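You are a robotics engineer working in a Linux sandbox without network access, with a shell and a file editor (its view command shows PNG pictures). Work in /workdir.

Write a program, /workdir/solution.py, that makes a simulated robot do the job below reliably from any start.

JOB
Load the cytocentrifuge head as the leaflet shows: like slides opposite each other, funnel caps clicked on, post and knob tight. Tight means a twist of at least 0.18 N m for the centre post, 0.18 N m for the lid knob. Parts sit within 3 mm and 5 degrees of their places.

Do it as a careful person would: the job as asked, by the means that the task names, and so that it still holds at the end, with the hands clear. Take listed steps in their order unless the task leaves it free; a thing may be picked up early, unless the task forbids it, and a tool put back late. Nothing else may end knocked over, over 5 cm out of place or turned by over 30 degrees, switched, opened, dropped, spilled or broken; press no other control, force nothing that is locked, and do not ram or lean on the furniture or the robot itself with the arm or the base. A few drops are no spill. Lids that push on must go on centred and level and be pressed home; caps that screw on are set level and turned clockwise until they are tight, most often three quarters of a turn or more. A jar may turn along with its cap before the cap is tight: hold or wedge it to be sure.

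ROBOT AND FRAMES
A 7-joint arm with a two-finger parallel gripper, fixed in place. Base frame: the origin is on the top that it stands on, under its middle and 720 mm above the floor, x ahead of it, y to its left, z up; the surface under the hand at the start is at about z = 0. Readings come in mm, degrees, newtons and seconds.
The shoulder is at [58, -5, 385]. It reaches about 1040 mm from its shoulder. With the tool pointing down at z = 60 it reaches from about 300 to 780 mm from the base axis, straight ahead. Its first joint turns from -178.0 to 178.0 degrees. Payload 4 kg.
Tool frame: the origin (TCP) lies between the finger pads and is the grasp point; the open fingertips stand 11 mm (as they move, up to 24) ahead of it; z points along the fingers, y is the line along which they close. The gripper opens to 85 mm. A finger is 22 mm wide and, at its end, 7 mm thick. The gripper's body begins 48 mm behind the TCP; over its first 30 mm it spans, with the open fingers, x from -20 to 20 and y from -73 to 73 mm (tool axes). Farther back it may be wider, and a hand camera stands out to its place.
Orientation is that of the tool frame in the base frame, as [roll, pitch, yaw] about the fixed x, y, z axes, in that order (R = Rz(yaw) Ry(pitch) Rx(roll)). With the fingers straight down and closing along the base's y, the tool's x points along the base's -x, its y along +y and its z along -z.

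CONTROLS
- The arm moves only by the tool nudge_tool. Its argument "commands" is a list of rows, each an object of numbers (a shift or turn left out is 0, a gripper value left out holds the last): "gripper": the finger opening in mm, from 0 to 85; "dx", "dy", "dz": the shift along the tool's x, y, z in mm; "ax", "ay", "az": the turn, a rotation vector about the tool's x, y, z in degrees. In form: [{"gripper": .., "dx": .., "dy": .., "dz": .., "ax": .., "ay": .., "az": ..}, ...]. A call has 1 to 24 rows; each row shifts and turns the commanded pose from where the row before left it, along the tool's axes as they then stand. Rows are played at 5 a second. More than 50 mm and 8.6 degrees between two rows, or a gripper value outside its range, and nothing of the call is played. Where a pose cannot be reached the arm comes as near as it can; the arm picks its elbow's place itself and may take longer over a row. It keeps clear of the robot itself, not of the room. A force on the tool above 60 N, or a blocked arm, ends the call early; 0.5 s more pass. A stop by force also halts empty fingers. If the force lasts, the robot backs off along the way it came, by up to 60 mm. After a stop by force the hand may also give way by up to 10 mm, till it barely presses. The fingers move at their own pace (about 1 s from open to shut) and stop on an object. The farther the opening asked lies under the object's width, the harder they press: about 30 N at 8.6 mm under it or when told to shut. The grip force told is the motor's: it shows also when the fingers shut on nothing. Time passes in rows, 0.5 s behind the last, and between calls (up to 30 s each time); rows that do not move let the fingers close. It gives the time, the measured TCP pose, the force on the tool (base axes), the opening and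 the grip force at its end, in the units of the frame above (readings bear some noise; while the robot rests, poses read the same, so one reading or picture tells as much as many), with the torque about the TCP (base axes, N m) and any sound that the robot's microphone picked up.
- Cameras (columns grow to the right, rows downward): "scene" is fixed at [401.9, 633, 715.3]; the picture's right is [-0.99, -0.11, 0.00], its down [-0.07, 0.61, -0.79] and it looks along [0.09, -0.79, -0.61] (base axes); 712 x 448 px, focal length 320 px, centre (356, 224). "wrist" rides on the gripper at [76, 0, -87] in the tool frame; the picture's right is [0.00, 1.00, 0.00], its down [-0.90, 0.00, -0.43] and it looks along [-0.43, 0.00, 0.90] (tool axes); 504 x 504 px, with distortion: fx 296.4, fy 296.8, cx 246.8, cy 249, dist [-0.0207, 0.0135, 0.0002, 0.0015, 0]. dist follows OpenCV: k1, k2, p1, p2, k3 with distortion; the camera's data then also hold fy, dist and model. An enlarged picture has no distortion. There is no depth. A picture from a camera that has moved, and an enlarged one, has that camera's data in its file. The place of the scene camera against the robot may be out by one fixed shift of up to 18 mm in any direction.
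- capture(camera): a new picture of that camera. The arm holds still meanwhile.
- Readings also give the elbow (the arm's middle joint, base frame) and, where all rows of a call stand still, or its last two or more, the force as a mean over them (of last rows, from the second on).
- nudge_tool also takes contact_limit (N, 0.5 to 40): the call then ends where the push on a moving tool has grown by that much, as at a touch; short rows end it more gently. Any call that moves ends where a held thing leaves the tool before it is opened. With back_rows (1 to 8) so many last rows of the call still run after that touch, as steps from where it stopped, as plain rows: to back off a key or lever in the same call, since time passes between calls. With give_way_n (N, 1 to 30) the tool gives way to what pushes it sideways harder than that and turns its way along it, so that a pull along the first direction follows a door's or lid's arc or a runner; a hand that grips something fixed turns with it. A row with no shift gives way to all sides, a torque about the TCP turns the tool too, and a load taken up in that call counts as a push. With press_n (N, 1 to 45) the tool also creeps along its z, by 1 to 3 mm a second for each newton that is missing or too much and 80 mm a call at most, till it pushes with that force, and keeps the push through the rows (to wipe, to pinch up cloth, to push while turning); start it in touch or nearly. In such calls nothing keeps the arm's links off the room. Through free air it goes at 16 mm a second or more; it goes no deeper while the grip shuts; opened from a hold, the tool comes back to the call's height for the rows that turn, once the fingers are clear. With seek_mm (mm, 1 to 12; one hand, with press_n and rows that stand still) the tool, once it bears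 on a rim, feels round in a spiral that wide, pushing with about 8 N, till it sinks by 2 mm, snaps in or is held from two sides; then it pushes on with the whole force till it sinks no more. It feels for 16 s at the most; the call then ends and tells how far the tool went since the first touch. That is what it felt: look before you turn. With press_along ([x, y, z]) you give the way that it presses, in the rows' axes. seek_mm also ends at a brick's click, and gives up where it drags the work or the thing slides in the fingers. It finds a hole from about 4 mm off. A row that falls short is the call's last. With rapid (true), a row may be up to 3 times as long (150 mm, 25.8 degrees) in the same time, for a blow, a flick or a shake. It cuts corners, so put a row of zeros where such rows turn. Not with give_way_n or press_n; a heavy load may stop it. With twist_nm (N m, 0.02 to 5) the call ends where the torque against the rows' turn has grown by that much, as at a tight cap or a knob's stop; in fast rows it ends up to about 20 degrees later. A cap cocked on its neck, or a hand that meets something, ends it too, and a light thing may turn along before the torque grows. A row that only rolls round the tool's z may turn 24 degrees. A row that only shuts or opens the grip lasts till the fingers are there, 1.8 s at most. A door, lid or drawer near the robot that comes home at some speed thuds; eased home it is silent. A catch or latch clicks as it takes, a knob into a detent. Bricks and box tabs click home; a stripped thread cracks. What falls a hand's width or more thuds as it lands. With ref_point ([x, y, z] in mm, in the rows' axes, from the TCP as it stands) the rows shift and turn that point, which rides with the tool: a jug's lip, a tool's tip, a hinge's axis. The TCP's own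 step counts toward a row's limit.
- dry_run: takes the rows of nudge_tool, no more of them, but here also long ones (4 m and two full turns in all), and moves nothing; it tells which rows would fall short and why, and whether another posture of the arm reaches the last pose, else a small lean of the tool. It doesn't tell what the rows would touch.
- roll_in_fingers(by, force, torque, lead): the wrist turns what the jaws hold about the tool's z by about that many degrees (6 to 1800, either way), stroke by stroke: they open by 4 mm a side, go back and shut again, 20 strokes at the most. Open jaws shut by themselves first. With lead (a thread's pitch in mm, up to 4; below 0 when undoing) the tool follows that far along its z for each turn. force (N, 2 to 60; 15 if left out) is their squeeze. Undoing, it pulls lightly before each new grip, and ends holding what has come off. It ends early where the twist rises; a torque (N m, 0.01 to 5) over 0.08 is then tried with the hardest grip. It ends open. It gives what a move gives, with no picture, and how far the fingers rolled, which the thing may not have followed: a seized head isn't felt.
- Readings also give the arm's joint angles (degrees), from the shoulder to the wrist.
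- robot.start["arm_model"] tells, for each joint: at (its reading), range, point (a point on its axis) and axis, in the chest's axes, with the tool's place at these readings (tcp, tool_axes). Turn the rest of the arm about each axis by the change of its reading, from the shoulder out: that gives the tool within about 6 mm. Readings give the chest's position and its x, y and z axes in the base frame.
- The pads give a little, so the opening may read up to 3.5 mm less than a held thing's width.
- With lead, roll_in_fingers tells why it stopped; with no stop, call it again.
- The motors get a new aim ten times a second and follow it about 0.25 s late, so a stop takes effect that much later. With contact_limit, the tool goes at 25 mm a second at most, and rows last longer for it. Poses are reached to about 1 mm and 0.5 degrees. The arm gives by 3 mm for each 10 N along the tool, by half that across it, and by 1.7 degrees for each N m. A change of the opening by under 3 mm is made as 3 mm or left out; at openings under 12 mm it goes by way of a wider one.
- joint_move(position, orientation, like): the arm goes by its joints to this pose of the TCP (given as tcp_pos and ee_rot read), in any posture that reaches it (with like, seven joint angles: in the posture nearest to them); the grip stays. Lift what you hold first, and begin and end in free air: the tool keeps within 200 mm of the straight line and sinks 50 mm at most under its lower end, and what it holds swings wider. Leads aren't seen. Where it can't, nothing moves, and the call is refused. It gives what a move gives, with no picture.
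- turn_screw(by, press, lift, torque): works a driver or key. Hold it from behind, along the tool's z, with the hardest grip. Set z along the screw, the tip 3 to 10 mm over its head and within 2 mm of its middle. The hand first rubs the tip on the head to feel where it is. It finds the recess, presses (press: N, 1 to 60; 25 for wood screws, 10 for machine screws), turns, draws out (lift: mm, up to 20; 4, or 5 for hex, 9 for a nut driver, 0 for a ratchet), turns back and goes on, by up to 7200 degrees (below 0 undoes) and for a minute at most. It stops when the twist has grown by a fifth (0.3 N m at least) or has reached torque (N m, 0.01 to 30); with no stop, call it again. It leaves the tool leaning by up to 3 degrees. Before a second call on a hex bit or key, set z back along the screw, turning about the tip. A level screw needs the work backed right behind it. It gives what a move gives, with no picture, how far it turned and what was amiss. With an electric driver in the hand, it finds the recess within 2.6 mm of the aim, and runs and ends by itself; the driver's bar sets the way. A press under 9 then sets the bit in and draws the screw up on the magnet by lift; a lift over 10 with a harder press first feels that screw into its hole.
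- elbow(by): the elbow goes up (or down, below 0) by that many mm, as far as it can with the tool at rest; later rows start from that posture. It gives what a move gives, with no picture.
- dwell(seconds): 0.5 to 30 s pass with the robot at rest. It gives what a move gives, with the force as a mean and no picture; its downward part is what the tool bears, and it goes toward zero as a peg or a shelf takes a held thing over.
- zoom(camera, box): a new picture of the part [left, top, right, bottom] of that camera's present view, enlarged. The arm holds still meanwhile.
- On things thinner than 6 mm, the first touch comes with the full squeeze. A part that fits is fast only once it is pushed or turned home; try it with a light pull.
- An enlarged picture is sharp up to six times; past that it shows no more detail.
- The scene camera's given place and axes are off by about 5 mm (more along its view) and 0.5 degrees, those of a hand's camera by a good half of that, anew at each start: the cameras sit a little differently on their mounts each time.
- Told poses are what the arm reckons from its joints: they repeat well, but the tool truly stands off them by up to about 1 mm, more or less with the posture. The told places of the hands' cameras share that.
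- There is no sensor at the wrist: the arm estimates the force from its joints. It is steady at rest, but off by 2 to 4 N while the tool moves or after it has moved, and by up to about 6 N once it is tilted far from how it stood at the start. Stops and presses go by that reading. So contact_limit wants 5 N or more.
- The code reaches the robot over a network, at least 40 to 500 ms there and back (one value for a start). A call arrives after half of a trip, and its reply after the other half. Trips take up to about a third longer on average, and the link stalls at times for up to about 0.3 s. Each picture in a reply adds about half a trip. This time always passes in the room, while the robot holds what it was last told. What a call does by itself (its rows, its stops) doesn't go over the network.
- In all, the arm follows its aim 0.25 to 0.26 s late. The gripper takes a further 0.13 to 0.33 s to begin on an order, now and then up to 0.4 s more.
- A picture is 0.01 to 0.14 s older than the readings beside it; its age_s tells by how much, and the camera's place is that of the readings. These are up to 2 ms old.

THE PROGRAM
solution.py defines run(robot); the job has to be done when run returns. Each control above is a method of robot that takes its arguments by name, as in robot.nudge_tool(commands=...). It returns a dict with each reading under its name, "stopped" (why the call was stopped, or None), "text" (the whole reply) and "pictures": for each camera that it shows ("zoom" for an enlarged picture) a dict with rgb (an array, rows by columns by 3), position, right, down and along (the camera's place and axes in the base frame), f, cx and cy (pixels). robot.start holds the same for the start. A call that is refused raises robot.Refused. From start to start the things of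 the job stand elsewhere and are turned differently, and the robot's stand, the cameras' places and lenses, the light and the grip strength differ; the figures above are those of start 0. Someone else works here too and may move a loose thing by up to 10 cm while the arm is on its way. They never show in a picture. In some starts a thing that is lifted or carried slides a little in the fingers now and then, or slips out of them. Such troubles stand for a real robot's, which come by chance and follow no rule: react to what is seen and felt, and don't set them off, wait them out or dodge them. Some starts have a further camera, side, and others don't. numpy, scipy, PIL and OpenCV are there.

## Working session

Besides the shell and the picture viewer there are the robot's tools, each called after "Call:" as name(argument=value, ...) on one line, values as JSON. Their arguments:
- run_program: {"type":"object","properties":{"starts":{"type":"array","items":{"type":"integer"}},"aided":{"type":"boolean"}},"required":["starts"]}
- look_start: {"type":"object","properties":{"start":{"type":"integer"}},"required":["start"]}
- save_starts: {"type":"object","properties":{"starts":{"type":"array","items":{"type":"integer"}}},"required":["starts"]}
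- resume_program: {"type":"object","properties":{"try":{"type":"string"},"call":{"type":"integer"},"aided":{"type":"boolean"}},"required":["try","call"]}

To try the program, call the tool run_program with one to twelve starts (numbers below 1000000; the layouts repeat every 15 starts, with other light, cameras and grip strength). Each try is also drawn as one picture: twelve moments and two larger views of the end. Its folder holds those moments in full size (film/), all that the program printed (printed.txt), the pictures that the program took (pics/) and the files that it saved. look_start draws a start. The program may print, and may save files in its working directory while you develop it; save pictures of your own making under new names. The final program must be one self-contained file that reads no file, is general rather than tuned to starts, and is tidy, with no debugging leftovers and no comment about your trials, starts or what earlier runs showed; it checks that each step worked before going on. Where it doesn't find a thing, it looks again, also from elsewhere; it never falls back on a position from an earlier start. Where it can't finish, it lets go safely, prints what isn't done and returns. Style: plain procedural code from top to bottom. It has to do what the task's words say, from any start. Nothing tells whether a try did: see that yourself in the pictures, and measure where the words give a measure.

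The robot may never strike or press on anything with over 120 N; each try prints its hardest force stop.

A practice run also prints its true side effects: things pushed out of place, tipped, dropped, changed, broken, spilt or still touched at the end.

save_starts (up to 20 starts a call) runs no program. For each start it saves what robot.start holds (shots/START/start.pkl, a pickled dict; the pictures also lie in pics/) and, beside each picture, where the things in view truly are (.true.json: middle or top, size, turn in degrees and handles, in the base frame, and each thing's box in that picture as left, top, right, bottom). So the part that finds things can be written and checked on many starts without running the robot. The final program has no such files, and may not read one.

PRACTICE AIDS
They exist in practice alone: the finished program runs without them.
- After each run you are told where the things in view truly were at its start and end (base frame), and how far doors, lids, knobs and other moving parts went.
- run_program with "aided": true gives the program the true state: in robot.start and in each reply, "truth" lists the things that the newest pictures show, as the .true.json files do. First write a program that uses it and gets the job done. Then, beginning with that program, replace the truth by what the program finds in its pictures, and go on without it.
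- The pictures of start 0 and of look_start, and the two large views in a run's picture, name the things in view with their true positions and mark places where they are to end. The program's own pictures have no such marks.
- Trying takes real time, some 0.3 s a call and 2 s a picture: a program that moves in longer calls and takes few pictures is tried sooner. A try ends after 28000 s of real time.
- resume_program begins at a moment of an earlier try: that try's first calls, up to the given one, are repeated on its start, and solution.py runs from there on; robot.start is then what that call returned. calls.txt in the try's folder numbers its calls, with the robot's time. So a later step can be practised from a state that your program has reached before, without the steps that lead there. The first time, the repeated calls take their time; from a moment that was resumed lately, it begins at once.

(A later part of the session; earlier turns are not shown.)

```bash
cd /workdir && cat src/g_handling.py
```

```text
# ---------------------------------------------------------------- keeping track of the things

SEEN = 0.56


def things_of(name, placed):
    """The placed or the loose things of a kind, the nearest to the robot first."""
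    return sorted((t for t in world.things if t.kind.name == name and t.placed == placed),
                  key=lambda t: apart(t.frame, pose(SHOULDER)))


def head_anchor():
    """The thing that best shows where the head stands."""
    return (things_of("plate", True) or [world.bowl])[0]


def relocate(thing, frame):
    """Gives a thing its new pose. What is built into the head goes along with it."""
    if thing is head_anchor():
        change = frame @ inverse(thing.frame)
        for other in world.things:
            if other.placed and other is not thing:
                other.frame = change @ other.frame
    thing.frame = frame


def measure(thing, views, span, model=None, pivot=None):
    """Fits a thing near its last pose, with its neighbours in the way: the pose and the share of edges seen."""
    solids = [planes for other in world.things if other is not thing and apart(other.frame, thing.frame) < 180
              for planes in moved_solids(other.kind.model.solids, other.frame)]
    views = [SimpleNamespace(**{**vars(view), "solids": view.solids + solids}) for view in views]
    span = np.array(span, float) * (1, 1, 1, 1, 1, bool(thing.kind.period))
    pivot = (0, 0, thing.kind.height / 2) if pivot is None else pivot
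    return fit(model or thing.kind.model, thing.frame, views, span, pivot)


def grip_point(of_kind):
    return np.array([0, CUP_Y * (of_kind.name == "funnel"), of_kind.tip + 5])


def measure_loose(thing):
    """Measures a loose thing in a new view, also as if it were turned otherwise; tells the share seen."""
    k, before = thing.kind, thing.frame
    view, pivot = look(k.model, before, 12), grip_point(k) * (1, 1, 0)
    fits = []
    for yaw in {"clip": (0, 180), "funnel": (0, -20, 20)}.get(k.name, (0,)):
        thing.frame = changed(before, (0, 0, 0, 0, 0, yaw), pivot)
        fits.append(measure(thing, [view], (8, 8, 0, 2 * (k.name == "slide"), 0, 14), k.resting, pivot))
    frame, share = max(fits, key=lambda result: result[1])
    thing.frame = frame if share > SEEN else before
    return share


def confirmed(thing):
    """Checks a doubtful find from high above before the hand goes down to it.

    It takes one very clear view, or two fair ones that agree: a picture on the leaflet gives neither."""
    last_share = 0
    for side in (0, 70):
        head_for(camera_over(apply(thing.frame, 30 * UP), azimuth(thing.frame) + side, 400, 11))
        before, share = thing.frame, measure_loose(thing)
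        thing.frame = upright(thing.frame[:3, 3], yaw_of(thing.frame))
        agreed = min(share, last_share) > SEEN and apart(before, thing.frame) < 3
        if share > 0.87 or agreed and (share + last_share) / 2 > 0.66:
            return True
        last_share = share
    return False


def views_around(frame):
    """Wide views of a place from three sides, one after the other."""
    for side in (0, 90, -90):
        head_for(camera_over(frame[:3, 3] * (1, 1, 0), azimuth(frame) + side, 430, 8))
        yield [look(shape(rings=[(0, 0, 30, 170)]), upright(frame[:3, 3] * (1, 1, 0)), 0)]


def find_head():
    """Looks for the head when it is not where it was: first around that place, then everywhere."""
    anchor, views = head_anchor(), []
    for more in itertools.chain(views_around(anchor.frame), (survey(n) for n in (0, 1))):
        views += more
        found = detect(anchor.kind, views, 1, foot=anchor.frame[2, 3])
        if found and found[0].share > (0.7 if len(views) < 3 else 0.55):
            turned = wrap(yaw_of(found[0].frame) - yaw_of(anchor.frame), anchor.kind.period)
            return relocate(anchor, upright(found[0].frame[:3, 3], yaw_of(anchor.frame) + turned))
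    raise Trouble("the bowl is not to be found")


def head_stands_still():
    """Checks from above that the head stands about where it stood, and looks for it if not."""
    anchor = head_anchor()
    frame, share = measure(anchor, [look(anchor.kind.model, anchor.frame, 5)], (4, 4, 1, 0, 0, 3))
    if share < SEEN:
        find_head()
    elif apart(frame, anchor.frame) > 2.2:
        relocate(anchor, upright((*frame[:2, 3], anchor.frame[2, 3]), yaw_of(frame)))
    return share >= SEEN


def calibrate():
    """Measures the bowl's hub from four sides, which also shows how the camera truly sits on the hand."""
    bowl, sights = world.bowl, []
    for side, distance, slant in ((0, 300, 15), (-130, 170, 25), (-45, 170, 5), (45, 170, 30), (130, 170, 15)):
        head_for(camera_over(apply(bowl.frame, 30 * UP), azimuth(bowl.frame) + side, distance, slant))
        model = HUB if sights else BOWL
        view = look(model, bowl.frame, 14)
        if not sights:
            bowl.frame = measure(bowl, [view], (10, 10, 18, 0, 0, 0), RIM)[0]
        frame, share = measure(bowl, [view], (9, 9, 4, 0, 0, 10) if sights else (2, 2, 2, 0, 0, 45), model)
        bowl.frame = upright(frame[:3, 3] * (1, 1, 0), yaw_of(frame))
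        if share < SEEN:
            return False
        sights.append(matches(model, frame, view, 3))
        arm.mount_error, bowl.frame = mount_error_from(sights, bowl.frame)
    return max(np.median(np.abs(misses(m, bowl.frame, m.view))) for m in sights) < 3


def missing(of_kind):
    return of_kind.count - sum(thing.kind is of_kind for thing in world.things)


def take_stock(views, round_):
    """Finds all the loose things anew in the views of one survey, and takes the other survey if any is missing.

    A thing that was known before and now stands nowhere counts as fallen."""
    before = [thing for thing in world.things if not thing.placed]
    world.things = [thing for thing in world.things if thing.placed]
    for last in (False, True):
        for k in map(KINDS.get, ("plate", "post", "knob", "cap", "lid", "funnel", "slide", "clip")):
            for thing in detect(k, views, missing(k), world.things)[:missing(k) + 3] if missing(k) else ():
                if missing(k) and (thing.sure or confirmed(thing)) and not overlaps(thing.frame, world.things):
                    world.things.append(thing)
        if last or not any(map(missing, KINDS.values())):
            break
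        views = views + survey(1 - round_)
    for thing in before:
        if missing(thing.kind) and not overlaps(thing.frame, things_of(thing.kind.name, False)):
            thing.fallen = not confirmed(thing)
            world.things.append(thing)


def find_things():
    views = survey(0)
    world.white = white_of(views)
    world.things = detect(KINDS["bowl"], views, 1, foot=0)[:1]
    if not world.things or world.things[0].share < 0.65:
        world.things = detect(KINDS["bowl"], views + survey(1), 1, foot=0)[:1]
    if not world.things:
        raise Trouble("the bowl is not to be found")
    world.bowl = world.things[0]
    world.bowl.placed = True
    for _ in range(4):
        if calibrate():
            for view in views:
                view.camera = view.told @ arm.mount_error
            return take_stock(views, 0)
        find_head()
    raise Trouble("the bowl's hub could not be measured")


# ---------------------------------------------------------------- taking and placing a part

def let_go():
    """Opens the fingers and draws them back clear of the thing that they held."""
    thing, arm.part = arm.part, None
    set_fingers(arm.width + RELEASE)
    move(look_pose(thing, arm.tool))


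def inspect(thing, grasp):
    """Measures a thing from just behind a grasp; tells whether it is turned about as the grasp supposes."""
    k, before = thing.kind, thing.frame
    travel(look_pose(thing, grasp_pose(thing, *grasp)), opening=k.opening)
    if thing.placed:
        frame, share = measure(thing, [look(k.model, before, 12)], (4, 4, 5, 0, 0, 5))
        thing.frame = frame if share > SEEN else before
    else:
        share = measure_loose(thing)
    if share <= SEEN:
        raise Trouble(f"the {k.name} is not where it was")
    return abs(wrap(yaw_of(thing.frame) - yaw_of(before))) < 12


def grip(thing, tool, width):
    """Goes on to a tool pose and closes the fingers on a thing that has just been measured."""
    if move(look_pose(thing, tool), tool, contact_limit=12):
        move(look_pose(thing, tool))
        raise Trouble(f"the fingers met something on their way to the {thing.kind.name}")
    set_fingers(0)
    arm.part, arm.hold, arm.width = thing, inverse(arm.tool) @ thing.frame, width
    if abs(arm.opening - width + 1) > 4:
        let_go()
        raise Trouble(f"the fingers did not close on the {thing.kind.name}")


def take(thing, grasp):
    """Grips a thing and lifts it. If it does not come freely, it is put down again."""
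    grip(thing, grasp_pose(thing, *grasp), thing.kind.width)
    way = UP if thing.placed or thing.kind.holder else -arm.aim[:3, 2]
    thing.home, thing.placed = thing.home if thing.placed else thing.frame, False
    if move(shifted(arm.aim, 14 * way), step=7):
        move(shifted(arm.aim, -14 * way), step=2, contact_limit=9)
        let_go()
        raise Trouble(f"the {thing.kind.name} sticks where it stands")
    move(shifted(arm.aim, 21 * way), step=12)


def at_gripped_depth(frame, gripped, pivot, view):
    """Shifts a pose of the held part along the line of sight, which one view measures poorly.

    A part slides downward in the fingers, not across them: that way it stays where it was gripped."""
    sight = apply(frame, pivot) - view.camera[:3, 3]
    sight /= np.linalg.norm(sight)
    across = np.cross(arm.tool[:3, 1], UP)
    off, slope = (apply(frame, pivot) - apply(gripped, pivot)) @ across, sight @ across
    return shifted(frame, -np.clip(off * slope / (slope ** 2 + 0.07), -3.5, 3.5) * sight)


def measure_hold(view):
    """Measures how the held part sits in the fingers. It counts as tipped only if that fits clearly better.

    For the funnel, whose foot lies far from the grip, even a slight tip is measured."""
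    thing, gripped, pivot = arm.part, arm.part.frame, grip_point(arm.part.kind)
    frame, share = measure(thing, [view], (4, 4, 9, 0, 0, 5), pivot=pivot)
    if share < 0.8:
        tipped, tipped_share = measure(thing, [view], (4, 4, 9, 10, 10, 8), pivot=pivot)
        if tipped_share > share + 0.12:
            frame, share = tipped, tipped_share
    if thing.kind.name == "funnel":
        thing.frame = frame
        frame, share = measure(thing, [view], (2, 2, 3, 3, 3, 3), pivot=pivot)
    if share < SEEN:
        raise Trouble(f"the {thing.kind.name} does not sit in the fingers as it should")
    thing.frame = at_gripped_depth(frame, gripped, pivot, view)
    arm.hold = inverse(arm.tool) @ thing.frame


def tool_for(seat, rise):
    """The tool pose that holds the part so high over a seat."""
    return shifted(seat, rise * UP) @ inverse(arm.hold)


def hover_over(seat, entry):
    """Holds the part over a seat, measures its hold, and gives a view of both."""
    travel(tool_for(seat, entry + HOVER))
    mouth = shape(rings=[(0, 0, z, 22) for z in (entry - 25, entry)])
    view = look(joined(moved(arm.part.kind.model, pose((entry + HOVER) * UP)), mouth), seat, 5)
    measure_hold(view)
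    return view


def lower(seat, entry, attempt):
    """Lowers the held part to a touch, slowly where it enters and where it lands; tells how high it stands.

    A funnel, which turns easily in the fingers, pauses twice just after the entry and gives up there
    if it bears a few newtons."""
    wary = arm.part.kind.name == "funnel"
    goal = tool_for(seat, entry + 4)
    for _ in range(3):
        if move(goal) or apart(arm.tool, goal) < 0.55:
            break
    rises = [entry + 4.0]
    while rises[-1] > -7:
        rises.append(rises[-1] - (5 if 7 < rises[-1] < entry - 6 else 1.4))
    most = arm.force[2] + 2.8 + attempt
    for steps in np.split(np.diff(rises), (5, 7) if wary else 1):
        if move(*[shifted(arm.aim, drop * UP) for drop in np.cumsum(steps)], contact_limit=9) or arm.force[2] > most:
            break
    return arm.part.frame[2, 3] - seat[2, 3]


def set_down(frame):
    """Stands the held part on a free spot or in an empty holder."""
    thing = arm.part
    entry = points_of(thing.kind.holder)[:, 2].max() if thing.kind.holder else 0
    for attempt in range(5):
        view = hover_over(frame, entry)
        if thing.kind.name == "funnel":
            place = SimpleNamespace(kind=thing.kind, frame=frame)
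            holder, share = measure(place, [view], (2.5, 2.5, 0, 0, 0, 2), FUNNEL_HOLDER, (0, 0, 0))
            frame = holder if share > 0.7 else frame
        if lower(frame, entry, attempt) < 3:
            let_go()
            thing.frame = frame
            return
        move(tool_for(frame, entry + HOVER), step=12)
    raise Trouble(f"the {thing.kind.name} cannot be set down")


def lay_down(frame):
    """Lowers the held part to about a pose until it touches, and lets go."""
    travel(leaned_into_reach(tool_for(frame, 70), frame[:3, 3] + 70 * UP))
    for rise, step in ((6, 3), (-10, 1.4)):
        if move(leaned_into_reach(tool_for(frame, rise), frame[:3, 3] + rise * UP), step=step, contact_limit=9):
            break
    let_go()


def put_back():
    """Frees the hand: what it holds goes back to where it stood, by sight or else by touch."""
    try:
        if arm.part is not None:
            set_down(arm.part.home)
    except Trouble as trouble:
        print(trouble)
        if arm.part is not None:
            lay_down(arm.part.home)


def insert(host, seat):
    """Brings the held part into a seat, which is given in the frame of its host."""
    k = arm.part.kind
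    for attempt in range(5):
        above = tool_for(host.frame @ seat, CLEAR_HEIGHT - (host.frame @ seat)[2, 3])
        travel(leaned_into_reach(above @ pose((-125, 0, 0)) if host is world.bowl else above))
        if not head_stands_still():
            continue
        before, view = host.frame, hover_over(host.frame @ seat, k.entry)
        if host is not world.bowl:
            frame, share = measure(host, [view], (2.5, 2.5, 0, 0, 0, 2))
            if share < SEEN:
                continue
            relocate(host, frame)
        if -3.5 < lower(host.frame @ seat, k.entry, attempt) < k.slack:
            return
        move(tool_for(host.frame @ seat, k.entry + HOVER), step=12)
        relocate(host, before)
    raise Trouble(f"the {k.name} does not go into its seat")


def stands_in(thing, seat, slack):
    """Looks, from other sides too if need be, whether a thing that has been let go stands in its seat."""
    model = LID_GRIP if thing.kind.name == "lid" else thing.kind.model
    in_bowl = inverse(world.bowl.frame) @ seat
    for side in (None, 90, -90):
        thing.frame = upright(thing.frame[:3, 3], yaw_of(thing.frame))
        if side:
            head_for(camera_over(apply(thing.frame, thing.kind.height * UP), azimuth(thing.frame) + side, 200, 15))
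            if not head_stands_still():
                continue
        seat = world.bowl.frame @ in_bowl
        frame, share = measure(thing, [look(model, thing.frame, 8)], (5, 5, 3, 0, 0, 5), model)
        if share > SEEN:
            thing.frame = frame
            turned = abs(wrap(yaw_of(frame) - yaw_of(seat))) if thing.kind.period else 0
            if apart(frame, seat) < 2.8 and frame[2, 3] - seat[2, 3] < slack + 1 and turned < 5:
                thing.frame = seat
                return True
    return False
```

```bash
cd /workdir && cat src/b_shapes.py src/f_planning.py; cat dev.py exp10.py build.sh
```

```text
# ---------------------------------------------------------------- edge models
# A shape has straight edges, rings (x, y, z, radius), drums (x, y, z0, radius0, z1, radius1) whose
# outline depends on the view, and convex solids that hide what lies behind them.

def shape(lines=(), rings=(), drums=(), solids=()):
    return SimpleNamespace(lines=list(lines), rings=list(rings), drums=list(drums), solids=list(solids))


def joined(*shapes):
    return shape(*(sum((getattr(s, key) for s in shapes), []) for key in ("lines", "rings", "drums", "solids")))


def planes_of(corners):
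    return np.unique(ConvexHull(corners).equations.round(5), axis=0)


def block(corners):
    corners = np.array(corners, float)
    planes = planes_of(corners)
    on = np.abs(corners @ planes[:, :3].T + planes[:, 3]) < 0.01
    lines = [corners[[i, j]] for i in range(len(corners)) for j in range(i) if (on[i] & on[j]).sum() >= 2]
    return shape(lines, solids=[planes])


def box(xs, ys, zs):
    return block([(x, y, z) for x in xs for y in ys for z in zs])


def wall_along_x(xs, section):
    return block([(x, y, z) for x in xs for y, z in section])


def wall_along_y(ys, section):
    return block([(x, y, z) for y in ys for x, z in section])


def drum(z0, r0, z1, r1, y=0.0, rims=(True, True)):
    ends = ((z0, r0), (z1, r1))
    corners = [np.array([0, y, z]) + r * heading(a) for z, r in ends for a in range(0, 360, 20)]
    rings = [(0, y, z, r) for (z, r), sharp in zip(ends, rims) if sharp]
    return shape(rings=rings, drums=[(0, y, z0, r0, z1, r1)], solids=[planes_of(corners)])


def moved_solids(solids, frame):
    back = inverse(frame)
    return [planes @ back for planes in solids]


def moved(model, frame):
    """The shape in another upright frame."""
    rings = [(*apply(frame, ring[:3]), ring[3]) for ring in model.rings]
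    drums = [(*apply(frame, (x, y, z0)), r0, z1 + frame[2, 3], r1) for x, y, z0, r0, z1, r1 in model.drums]
    return shape([apply(frame, line) for line in model.lines], rings, drums, moved_solids(model.solids, frame))


def with_twin(model):
    """The shape and its mirror image in x."""
    flip = np.diag([-1.0, 1.0, 1.0, 1.0])
    return joined(model, moved(model, flip))


def edgeless(model):
    """The shape without its edges: it only hides things."""
    return shape(solids=model.solids)


def polygon(*corners):
    return shape([np.array([corners[i - 1], corner], float) for i, corner in enumerate(corners)])


def points_of(model, step=7.0):
    """Points all along a shape's edges."""
    circles = model.rings + [(x, y, z, r) for x, y, z0, r0, z1, r1 in model.drums
                             for z, r in np.linspace((z0, r0), (z1, r1), int((z1 - z0) / step) + 2)]
    return np.concatenate([np.linspace(a, b, int(np.linalg.norm(b - a) / step) + 2) for a, b in model.lines]
                          + [[(x, y, z) + r * heading(a) for a in range(0, 360, 20)] for x, y, z, r in circles])


# Every part has its origin at the middle of its foot. Clip, slide and funnel have y towards their back.
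HUB = joined(block([(x * h, y * h, z) for h, z in ((8, 12), (8, 29), (6, 33)) for x in (-1, 1) for y in (-1, 1)]),
             drum(33, 4, 50.5, 4, rims=(False, False)), shape(rings=[(0, 0, 52, 3)]))
RIM = shape(rings=[(0, 0, 40.5, 100.4), (0, 0, 40.5, 97.9), (0, 0, 32.5, 89.8)])
BOWL = joined(HUB, RIM)
BOWL_STAVE = wall_along_x((-14, 14), [(90, 0), (101, 0), (101, 41), (97, 41), (90, 33)])
BOWL_WALL = joined(*[moved(BOWL_STAVE, upright((0, 0, 0), a)) for a in range(0, 360, 15)])
POCKET_WALL = np.array([(0, 0), (3, 0), (3, 12), (1.5, 12), (0, 9.5)])
POCKET = joined(with_twin(wall_along_y((-11.4, 11.4), POCKET_WALL + (17.4, 0))),
                *[wall_along_x((-17.4, 17.4), (POCKET_WALL + (8.4, 0)) * (s, 1)) for s in (-1, 1)])
POCKETS = [upright(70 * heading(a + 90) + 6 * UP, a) for a in (0, 90, 180, 270)]
PLATE = joined(drum(0, 86, 6, 86, rims=(False, True)), drum(6, 23.7, 24, 23.7, rims=(False, True)),
               polygon((8.3, 8.3, 24), (-8.3, 8.3, 24), (-8.3, -8.3, 24), (8.3, -8.3, 24)),
               *[moved(POCKET, seat) for seat in POCKETS])
POST = joined(drum(0, 13.9, 6, 13.9), drum(6, 11.9, 36, 11.9, rims=(False, False)),
              drum(38, 12.8, 62, 12.8, rims=(False, False)), drum(62, 11.8, 69, 11.8, rims=(False, True)),
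              drum(69, 3.85, 103.5, 3.85, rims=(False, False)), shape(rings=[(0, 0, 25, 12), (0, 0, 105.3, 3)]))
RIB = wall_along_x((10, 13.5), [(0.6, 0), (3.1, 0), (3.1, 48), (2.1, 52), (1.6, 52), (0.6, 48)])
CLIP = joined(wall_along_x((-17, 17), [(5, 0), (8, 0), (8, 58), (6.8, 58), (5, 54)]),
              with_twin(wall_along_y((-8, 5), [(13.6, 0), (17, 0), (17, 52), (15.4, 52), (13.6, 48)])),
              with_twin(wall_along_x((9, 13.6), [(-8, 0), (-3.7, 0), (-3.7, 48), (-5.6, 52), (-8, 52)])),
              box((-13.6, 13.6), (-8, 5), (0, 6)), edgeless(with_twin(RIB)))
SLIDE = joined(box((-13, 13), (-0.6, 0.6), (0, 76)),
               shape([np.array([(-13, y, 56), (13, y, 56)]) for y in (-0.6, 0.6)]))
CUP_Y = -19.0
FILTER_CARD = polygon((12.5, 1.9, 0.6), (-12.5, 1.9, 0.6), (-12.5, 1.9, 53.1), (12.5, 1.9, 53.1))
FUNNEL = joined(box((-13, 13), (-1.8, 1.75), (0, 53.9)), FILTER_CARD, edgeless(box((-5, 5), (CUP_Y, -1.9), (16, 26))),
                drum(14.5, 5.5, 49.6, 10.95, CUP_Y, (False, False)), drum(49.6, 10.95, 66, 10.95, CUP_Y, (False, True)),
                shape(rings=[(0, CUP_Y, 66, 8.9)]))
FUNNEL_HOLDER = joined(with_twin(box((14.2, 16.6), (-5.1, 5.1), (0, 12.85))), drum(0, 4.75, 13.3, 4.75, CUP_Y),
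                       *[box((-14.2, 14.2), (s * 2.75, s * 5.1), (0, 12.85)) for s in (-1, 1)])
CAP = joined(drum(0, 13.8, 10.5, 13.8, rims=(True, False)), shape(rings=[(0, 0, 11.6, 13.4), (0, 0, 0, 11.4)]))
KNOB = joined(drum(0, 10.9, 5.5, 10.9, rims=(True, False)), drum(5.5, 17, 20.5, 17, rims=(True, False)),
              shape(rings=[(0, 0, 21.7, 16.7)]))
LID_GRIP = joined(drum(77, 19, 95, 19), shape(rings=[(0, 0, 95, 4.7)]))
LID = joined(LID_GRIP, shape(rings=[(0, 0, 8, 96), (0, 0, 12, 96.3)]))
PEDESTAL = joined(box((-150, 130), (-135, 215), (75, 106)), moved(drum(0, 55, 400, 55), pose((60, 0, 0))))
BACKDROP = wall_along_x((-400, 400), [(140, 0), (215, 300), (300, 500), (600, 500), (600, 0)])
CAMERA_HOUSING = box((40, 108), (-18, 18), (-125, -81))
WRIST = box((-45, 45), (-45, 45), (-350, -150))


def fingertip(opening):
    """How far the fingertips stand ahead of the TCP."""
    return 24 - 13 * (min(opening, 85) / 85) ** 2.4


def hand_shape(opening):
    tip, gap = fingertip(opening), opening / 2
    pad = box((gap, gap + 7), (-11, 11), (tip - 38, tip))
    link = wall_along_y((-15, 15), [(gap + 7, tip - 13), (gap + 17, tip - 18), (gap + 2, tip - 40),
                                    (60 + gap / 3, -48), (12, -60)])
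    fingers = moved(with_twin(joined(pad, link)), upright((0, 0, 0), 90))
    return joined(fingers, box((-20, 20), (-70, 70), (-78, -48)), box((-66, 40), (-40, 40), (-150, -78)))




# ---------------------------------------------------------------- choosing a grasp

HOVER = 40.0
RELEASE = 9.0
# The jaws must meet a part squarely, or it twists and binds in its holder. The funnel's cup has eight
# flats; it may also be held by the two edges that lie in line with its back.
TWISTS = {"clip": (90, -90), "slide": (90, -90), "funnel": (90, *np.arange(-157.5, 180, 45))}


def grasp_pose(thing, twist, lean, rise):
    """The tool on a thing: turned from its x axis by twist, leaning, with the fingertips at the kind's height."""
    k = thing.kind
    rot = hand(yaw_of(thing.frame) + twist, lean)
    corner = apply(thing.frame, (0, CUP_Y if k.name == "funnel" else 0, k.tip + rise))
    aside = np.clip(11 * lean / 30 - math.copysign(3, twist), -11, 11) if k.name == "funnel" else 0
    lift = (11 - abs(aside)) * abs(math.sin(math.radians(lean)))
    return pose(corner + lift * UP + rot @ (aside, 0, -fingertip(k.width)), rot)


def backed_off(tool, distance):
    return tool @ pose((0, 0, -distance))


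def look_pose(thing, grasp):
    return leaned_into_reach(backed_off(grasp, max(55, thing.kind.height - thing.kind.tip + 30)))


def distance_to(points, solids):
    columns = np.vstack([points.T, np.ones(len(points))])
    return min((planes @ columns).max(0).min() for planes in solids)


def obstacles_near(frame, but, more=()):
    """Edge points and solids of all that the hand could meet near a pose, and of more shapes at their poses."""
    shapes = [(t.kind.bulk, t.frame) for t in world.things
              if t is not but and apart(t.frame, frame) < 240] + [(PEDESTAL, np.eye(4)), *more]
    return SimpleNamespace(points=np.concatenate([apply(at, points_of(model)) for model, at in shapes]),
                           solids=[planes for model, at in shapes for planes in moved_solids(model.solids, at)])


@functools.cache
def hand_at(opening):
    model = joined(hand_shape(opening), CAMERA_HOUSING, WRIST)
    return SimpleNamespace(points=points_of(model), solids=model.solids)


def clearance(tool, the_hand, obstacles):
    return min(distance_to(apply(tool, the_hand.points), obstacles.solids),
               distance_to(apply(inverse(tool), obstacles.points), the_hand.solids))


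def roll_of(tool):
    return abs(wrap(yaw_and_lean(tool)[0] - azimuth(tool)))


def drawback(of_kind, twist, lean, tool):
    """Counts against a grasp: a lean, a wrist near its stop, and a funnel held by edges or with its foot unseen."""
    cost = abs(lean) + roll_of(tool) / 60 + 20 * (roll_of(tool) > 165)
    if of_kind.name == "funnel":
        cost += abs(wrap(twist - 90, 180)) / 4 + 14 * (twist == 90) + 40 * (twist < 0 or lean > 8)
    return cost


def grasps(thing):
    """The grasps (twist, lean, rise) that reach a thing without touching anything, the best first."""
    k = thing.kind
    others = obstacles_near(thing.frame, thing)
    wide, narrow = hand_at(k.opening), hand_at(k.width + 5)
    options = []
    for twist in TWISTS.get(k.name, range(-180, 180, 15)):
        for lean in range(-54, 55, 2):
            tool = grasp_pose(thing, twist, lean, 0)
            if in_reach(tool) and in_reach(shifted(tool, 35 * UP)):
                options.append((drawback(k, twist, lean, tool), twist, lean))
    for _, twist, lean in sorted(options):
        for rise in (0, 3):
            tool = grasp_pose(thing, twist, lean, rise)
            if (clearance(inverse(thing.frame) @ tool, narrow, k) > 1.2 and clearance(tool, wide, others) > 2.5
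                    and clearance(look_pose(thing, tool), wide, others) > 8):
                yield twist, lean, rise
                break


def best_place(thing, hold, places, obstacles):
    """Of some places (host, seat in its frame), the one that the hand can best bring a thing to with this hold."""
    the_hand = hand_at(thing.kind.width + RELEASE)
    rated = []
    for rank, (host, seat) in enumerate(places):
        tool = host.frame @ seat @ inverse(hold)
        if in_reach(tool) and in_reach(shifted(tool, (thing.kind.entry + HOVER) * UP)):
            room = clearance(tool, the_hand, obstacles)
            if room > 2:
                rated.append((roll_of(tool) / 90 + 4 * (roll_of(tool) > 165) - min(room, 10), rank))
    return places[min(rated)[1]] if rated else None


def plan(thing, places):
    """A grasp and one of the places that go together, or None."""
    obstacles = obstacles_near(places[0][0].frame, thing)
    for grasp in grasps(thing):
        place = best_place(thing, inverse(grasp_pose(thing, *grasp)) @ thing.frame, places, obstacles)
        if place:
            return grasp, place
    return None


# ================= development harness =================
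import pickle,sys,time,traceback,os
cv2.setNumThreads(1)
np.set_printoptions(precision=1,suppress=True,linewidth=200)
DEV=SimpleNamespace(calls=0,shots=[],views=[],log=open('log.txt','w'),truth=None,t0=time.time())
def tilt_of(frame): return math.degrees(math.acos(min(1.0, abs(frame[2, 2]))))
def L(*a): print(DEV.calls,*a,file=DEV.log,flush=True)
class Spy:
    def __init__(s,r): s.r=r; s.start=r.start; s.Refused=r.Refused
    def __getattr__(s,n):
        def f(**k):
            rep=getattr(s.r,n)(**k); DEV.calls+=1
            if rep.get('truth'): DEV.truth=rep['truth']
            if n!='zoom':
                o={a:b for a,b in k.items() if a!='commands'}
                txt=rep['text']; extra=[l for l in txt.split('\n') if any(w in l.lower() for w in ('sound','click','thud','crack','roll','heard'))]
                L(n,len(k.get('commands',())),o or '','t%.0f/%.0f'%(rep.get('clock',0),time.time()-DEV.t0),np.array(rep['tcp_pos']),'F',np.array(rep['ft_force']),'Tz %.2f'%rep['ft_torque'][2],'op',rep['opening'],rep['grasp_force'],'J',np.array(rep['joint angles']).round().astype(int),(rep['stopped'] or '')[:110],*extra)
            return rep
        return f
def _overlay(view,model,frame,label):
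    x=view.image/max(1,np.percentile(view.image,99.5)); im=np.ascontiguousarray((x.clip(0,1)**0.7*255).astype(np.uint8))
    pc=outline(model,frame,view)
    if len(pc):
        n,off,w=find_edges(view,apply(frame,pc),3)
        for q,o,ww in zip(project(view,apply(frame,pc)),off,w):
            for s in q[1::3]: cv2.rectangle(im,tuple(s.round().astype(int)),tuple(s.round().astype(int)+1),(0,255,0) if ww>0 and abs(o)<1.6 else (255,0,0),-1)
    cv2.putText(im,label,(3,18),0,0.6,(255,255,0),2); return im
_fit,_measure=fit,measure
def measure(thing,views,span,model=None,pivot=None):
    global fit
    if sys._getframe(1).f_code.co_name=='rated': return _measure(thing,views,span,model,pivot)
    def spyfit(model,guess,vs,span,pivot,*a,**k):
        f,s=_fit(model,guess,vs,span,pivot,*a,**k); d=inverse(guess)@f
        who=sys._getframe(4).f_code.co_name; n=len(DEV.shots); DEV.shots.append(n)
        L('  FIT',n,who,thing.kind.name,'%.2f'%s,'d',d[:3,3],rotvec(d),'at',f[:3,3],'y%.1f tilt%.1f'%(yaw_of(f),tilt_of(f)))
        cv2.imwrite('f%03d.jpg'%n,_overlay(vs[0],model,f,'%d %s %s %.2f'%(n,who,thing.kind.name,s))[:,:,::-1])
        pickle.dump(dict(views=[dict(vars(v),image=v.image.astype(np.uint8),fields={}) for v in vs],name=thing.kind.name,guess=guess,frame=f,span=span,pivot=pivot,tool=arm.tool,who=who),open('f%03d.pkl'%n,'wb'))
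        return f,s
    fit=lambda *a,**k: spyfit(*a,**k)
    try: return _measure(thing,views,span,model,pivot)
    finally: fit=_fit
_survey=survey
def survey(n):
    v=_survey(n); DEV.views+=v if len(DEV.views)<38 else []; L('SURVEY',n); return v
def save_views():
    pickle.dump([dict(vars(v),image=v.image.astype(np.uint8),fields={}) for v in DEV.views],open('survey.pkl','wb'))
def snap(tag):
    ks={id(t):t.kind for t in world.things}
    for t in world.things: t.kind=t.kind.name
    pickle.dump((vars(world),{k:v for k,v in vars(arm).items() if k!='robot'},DEV.calls),open('state_%s.pkl'%tag,'wb'))
    for t in world.things: t.kind=ks[id(t)]
    L('SNAP',tag,'real %.0fs'%(time.time()-DEV.t0))
def restore(robot,path):
    w,a,DEV.calls=pickle.load(open(path,'rb')); vars(world).update(w); vars(arm).update(a); arm.robot=robot
    for t in world.things: t.kind=KINDS[t.kind]; t.home=getattr(t,'home',t.frame); t.fallen=getattr(t,'fallen',False)
    note(robot.start)

_lower=lower
def lower(seat,entry,*a):
    h=_lower(seat,entry,*a); e=inverse(seat)@arm.part.frame; L('  LOWERED',arm.part.kind.name,e[:3,3],rotvec(e)); return h
_take=take
def take(thing,grasp):
    L('TAKE',thing.kind.name,grasp); return _take(thing,grasp)
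def desc(k,f): return '%s tilt%.0f up%s low%.1f'%(apply(f,middle_of(k)).round(),math.degrees(math.acos(np.clip(f[2,2],-1,1))),np.array2string(f[2,:3],precision=2),apply(f,k.points)[:,2].min())
_close,_lies,_regrasp=close_views,lies_at,regrasp
def close_views(thing,place):
    DEV.close=_close(thing,place); return DEV.close
def lies_at(thing,place):
    ok=_lies(thing,place); n=len(DEV.shots); DEV.shots.append(n); k=thing.kind; s=share_seen(k.model,thing.frame,DEV.close)
    L('LIES',n,k.name,place.round(),ok,desc(k,thing.frame) if ok else '','%.2f'%s)
    cv2.imwrite('f%03d.jpg'%n,np.hstack([_overlay(v,k.model,thing.frame,'%d lies %s %s %.2f'%(n,k.name,ok,s)) for v in DEV.close])[:,:,::-1])
    pickle.dump(dict(views=[dict(vars(v),fields={}) for v in DEV.close],name=k.name,frame=thing.frame,place=place,white=world.white,things=[(o.kind.name,o.frame,o.home,o.placed) for o in world.things if o is not thing],home=thing.home),open('f%03d.pkl'%n,'wb'))
    return ok
def regrasp(thing,frame,pinch,goal):
    lean=lambda f: math.degrees(math.acos(-(f@pinch.tool)[2,2]))
    L('REGRASP',thing.kind.name,'w',pinch.width,'op',pinch.opening,'flaw %.0f lean %.0f/%.0f ->'%(pinch.flaw,lean(frame),lean(goal)),desc(thing.kind,goal)); return _regrasp(thing,frame,pinch,goal)
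_print=print
def print(*a,**k):
    _print(*a,**k)
    if 'file' not in k: L('PRINT',*a)
_stock=take_stock
def take_stock(views,r):
    _stock(views,r); save_views()
    for v in DEV.views: v.fields.clear()
    L('THINGS',*['%s%s y%.0f %.2f;'%(t.kind.name,t.frame[:2,3].round(),yaw_of(t.frame),t.share) for t in world.things if not t.placed])
_find=find_things
def find_things():
    _find(); L('mount',arm.mount_error[:3,3],rotvec(arm.mount_error)); snap('found')
def _wrap(n,f):
    def g(): f(); snap(n)
    return g
STEPS=tuple((n,_wrap(n,f)) for n,f in STEPS)
_run=run
def dev_run(robot,resume=None,until=None):
    global STEPS,begin,find_things
    robot=Spy(robot); names=[n for n,_ in STEPS]
    if until: STEPS=STEPS[:names.index(until)+1]
    if resume:
        tag=resume.split('_')[-1][:-4]; tag=tag+'s' if tag+'s' in names else tag
        STEPS=STEPS[names.index(tag)+1:] if tag in names else STEPS
        def begin(robot): restore(robot,resume); arm.heard=''
        def find_things(): pass
    try: _run(robot); _print('real %.0f s'%(time.time()-DEV.t0))
    except Exception: traceback.print_exc(file=sys.stdout); traceback.print_exc(file=DEV.log)
def run(robot): dev_run(robot)

# ======== experiment: the whole job, letting go of some parts in mid-carry
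DROP=SimpleNamespace(rng=None,left=None,count=0)
CHANCE=dict(clip=0.35,funnel=0.35,knob=0.6,post=0.3,cap=0.06,plate=0.2,lid=0.25,slide=0)
_play,_take2=play,take
def take(thing,grasp):
    DROP.left=None
    if not thing.placed and not getattr(thing,'dropped',0) and DROP.rng.random()<CHANCE[thing.kind.name]:
        DROP.left=int(DROP.rng.integers(9,30)); thing.dropped=1
    return _take2(thing,grasp)
def play(rows,**o):
    if arm.part is not None and DROP.left is not None and not o:
        if DROP.left<len(rows):
            i,DROP.left=DROP.left,None
            rows=[dict(r) for r in rows[:i+2]]; rows[i]['gripper']=float(arm.opening+16)
            L('DROP',arm.part.kind.name,i)
            note(arm.robot.nudge_tool(commands=rows[:24])); arm.aim,arm.aim_known=arm.tool,False
            if i>=24: note(arm.robot.nudge_tool(commands=[{'gripper':float(arm.opening+16)}]))
            return _play([{'gripper':0.0},{'dz':0.0}]) or 'dropped'
        DROP.left-=len(rows)
    return _play(rows,**o)
def run(robot):
    DROP.rng=np.random.default_rng(int(np.array(robot.start['pictures']['wrist']['rgb']).sum()))
    dev_run(robot)
#!/bin/bash
# build.sh [dev files...] : concatenates the sources into solution.py
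cd /workdir; cat src/[a-j]_*.py "$@" > solution.py; python3 -m py_compile solution.py && wc -l solution.py
```

```bash
cd /workdir && for s in 60 66 79; do echo "=== $s"; grep -E "DROP|PRINT|LIES|REGRASP|STEP" runs/039_start$s/log.txt | cut -c1-260; done
```

```text
=== 60
80 DROP post 17
82 PRINT the post has slipped out of the fingers
96 LIES 57 post [511. -17.  10.] False  0.33
103 LIES 77 post [539. -17.  40.] False  0.35
110 LIES 106 post [462.  18.  30.] True [471.   1.  47.] tilt73 up[ 0.19 -0.94  0.3 ] low17.8 0.93
110 REGRASP post w 25.5 op 34.5 flaw -13 lean 28/45 -> [312.  76.  60.] tilt0 up[0. 0. 1.] low7.0
116 PRINT it found no way there; nothing moved
130 LIES 141 post [311.  76.  57.] True [311.  76.  57.] tilt0 up[0. 0. 1.] low4.0 0.89
160 DROP clip 15
162 PRINT the clip has slipped out of the fingers
176 LIES 170 clip [502. 129.  10.] False  0.22
183 LIES 202 clip [596.  56.  20.] False  0.00
190 LIES 222 clip [463.  59.  10.] False  0.00
204 LIES 260 clip [280. -46.  10.] False  0.00
211 LIES 295 clip [332. -32.  20.] False  0.00
218 LIES 318 clip [308. -42.  10.] False  0.00
232 LIES 338 clip [485. 170.  10.] False  0.00
239 LIES 358 clip [517. 173.  10.] False  0.00
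246 LIES 378 clip [503. 135.  10.] False  0.00
261 LIES 407 clip [ 324. -174.   10.] False  0.00
268 LIES 427 clip [331. -51.  10.] False  0.00
276 LIES 468 clip [ 335. -191.   10.] False  0.00
290 LIES 488 clip [518. 177.  10.] False  0.00
297 LIES 508 clip [518. 149.  10.] False  0.00
304 LIES 528 clip [494. 166.  10.] False  0.00
318 LIES 548 clip [ 637. -104.   10.] False  0.00
325 LIES 568 clip [672. -69.  10.] False  0.00
332 LIES 588 clip [ 595. -156.   10.] False  0.00
346 LIES 608 clip [745. -39.  10.] False  0.00
353 LIES 643 clip [706. -25.  10.] False  0.00
360 LIES 681 clip [720. -42.  20.] False  0.00
374 LIES 719 clip [144. 191.  10.] False  0.00
381 LIES 751 clip [123. 173.  10.] False  0.00
388 LIES 789 clip [179.  89.  30.] False  0.00
402 LIES 827 clip [414. 287.  10.] False  0.00
409 LIES 862 clip [463. 238.  10.] False  0.00
416 LIES 894 clip [446. 262.  10.] False  0.00
431 LIES 914 clip [ 530. -368.   10.] False  0.00
438 LIES 949 clip [ 449. -309.   10.] False  0.00
445 LIES 990 clip [ 418. -267.   10.] False  0.00
459 LIES 1022 clip [768. -62.  10.] False  0.00
466 LIES 1063 clip [786. -83.  80.] False  0.00
473 LIES 1083 clip [726. -37.  10.] False  0.00
487 LIES 1103 clip [350. 346.  10.] False  0.00
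494 LIES 1129 clip [322. 343.  10.] False  0.00
501 LIES 1170 clip [409. 294.  10.] False  0.00
516 LIES 1199 clip [ 580. -326.   10.] False  0.00
523 LIES 1231 clip [ 605. -351.   10.] False  0.00
530 LIES 1251 clip [ 650. -361.   10.] False  0.00
544 LIES 1271 clip [753.  28.  10.] False  0.00
551 LIES 1291 clip [837. -70.  10.] False  0.00
558 LIES 1329 clip [774. -35.  10.] False  0.00
572 LIES 1349 clip [ 893. -291.   10.] False  0.00
579 LIES 1369 clip [ 942. -232.   10.] False  0.00
586 LIES 1392 clip [ 820. -260.   80.] False  0.00
602 LIES 1412 clip [138. 388.  10.] False  0.00
609 LIES 1453 clip [191. 245.  10.] False  0.00
616 LIES 1485 clip [233. 294.  10.] False  0.00
630 LIES 1517 clip [394. 394.  10.] False  0.00
637 LIES 1546 clip [373. 411.  10.] False  0.00
644 LIES 1575 clip [359. 429.  10.] False  0.00
659 LIES 1613 clip [ 868. -139.   80.] False  0.00
666 LIES 1633 clip [ 910. -146.   10.] False  0.00
673 LIES 1653 clip [ 920. -191.   10.] False  0.00
688 LIES 1673 clip [316. 460.  10.] False  0.00
695 LIES 1693 clip [246. 520.  10.] False  0.00
702 LIES 1713 clip [235. 474.  10.] False  0.00
717 LIES 1745 clip [ 793. -377.   90.] False  0.00
724 LIES 1765 clip [ 674. -387.   10.] False  0.00
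731 LIES 1785 clip [ 730. -433.   10.] False  0.00
731 PRINT the fallen clip is not to be found
732 PRINT not done: clips, slides, funnels, caps, lid, knob
=== 66
105 DROP clip 1
107 PRINT the clip has slipped out of the fingers
121 LIES 55 clip [330. -29.  10.] False  0.24
128 LIES 75 clip [306. -53.  10.] False  0.00
135 LIES 101 clip [519. -29.  20.] False  0.00
149 LIES 127 clip [287. -67.  10.] False  0.00
156 LIES 162 clip [255. -74.  10.] False  0.00
163 LIES 194 clip [ 175. -130.   10.] False  0.00
177 LIES 232 clip [412.  50.  10.] False  0.28
184 LIES 267 clip [370. 148.  10.] False  0.00
191 LIES 296 clip [422.  96.  10.] False  0.00
206 LIES 337 clip [ 321. -254.   20.] True [ 323. -271.   25.] tilt85 up[0.94 0.33 0.08] low4.3 0.67
206 PRINT the fallen clip cannot be stood up
207 PRINT not done: clips, slides, funnels, caps, lid, knob
=== 79
73 DROP post 16
75 PRINT the post has slipped out of the fingers
89 LIES 64 post [474.  13.  70.] True [474.  13.  71.] tilt0 up[-0.  0.  1.] low17.8 0.82
89 REGRASP post w 25.5 op 34.5 flaw -18 lean 0/0 -> [581. 176.  60.] tilt0 up[0. 0. 1.] low7.0
105 LIES 102 post [580. 176.  56.] True [581. 175.  57.] tilt0 up[-0.  0.  1.] low4.7 0.86
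265 DROP funnel 9
267 PRINT the funnel has slipped out of the fingers
281 LIES 193 funnel [ 369. -356.   20.] True [ 370. -355.   19.] tilt82 up[-0.97  0.19  0.13] low4.4 0.88
281 REGRASP funnel w 32 op 41.0 flaw -13 lean 39/45 -> [ 287. -412.   37.] tilt0 up[0. 0. 1.] low4.0
306 LIES 234 funnel [ 287. -411.   37.] True [ 288. -412.   37.] tilt0 up[0. 0. 1.] low4.1 0.92
438 DROP cap 3
440 PRINT the cap has slipped out of the fingers
454 LIES 323 cap [ 309. -117.   10.] True [ 308. -117.   10.] tilt1 up[0.01 0.01 1.  ] low4.4 0.81
550 DROP knob 13
552 PRINT the knob has slipped out of the fingers
587 LIES 399 knob [235.  89.  20.] False  0.00
594 LIES 437 knob [239.  68.  20.] False  0.00
601 LIES 478 knob [256. 113.  20.] False  0.00
615 LIES 519 knob [318. 164.  20.] True [320. 155.  23.] tilt112 up[ 0.08  0.93 -0.37] low3.3 0.64
615 PRINT the fallen knob cannot be stood up
616 PRINT not done: knob
```

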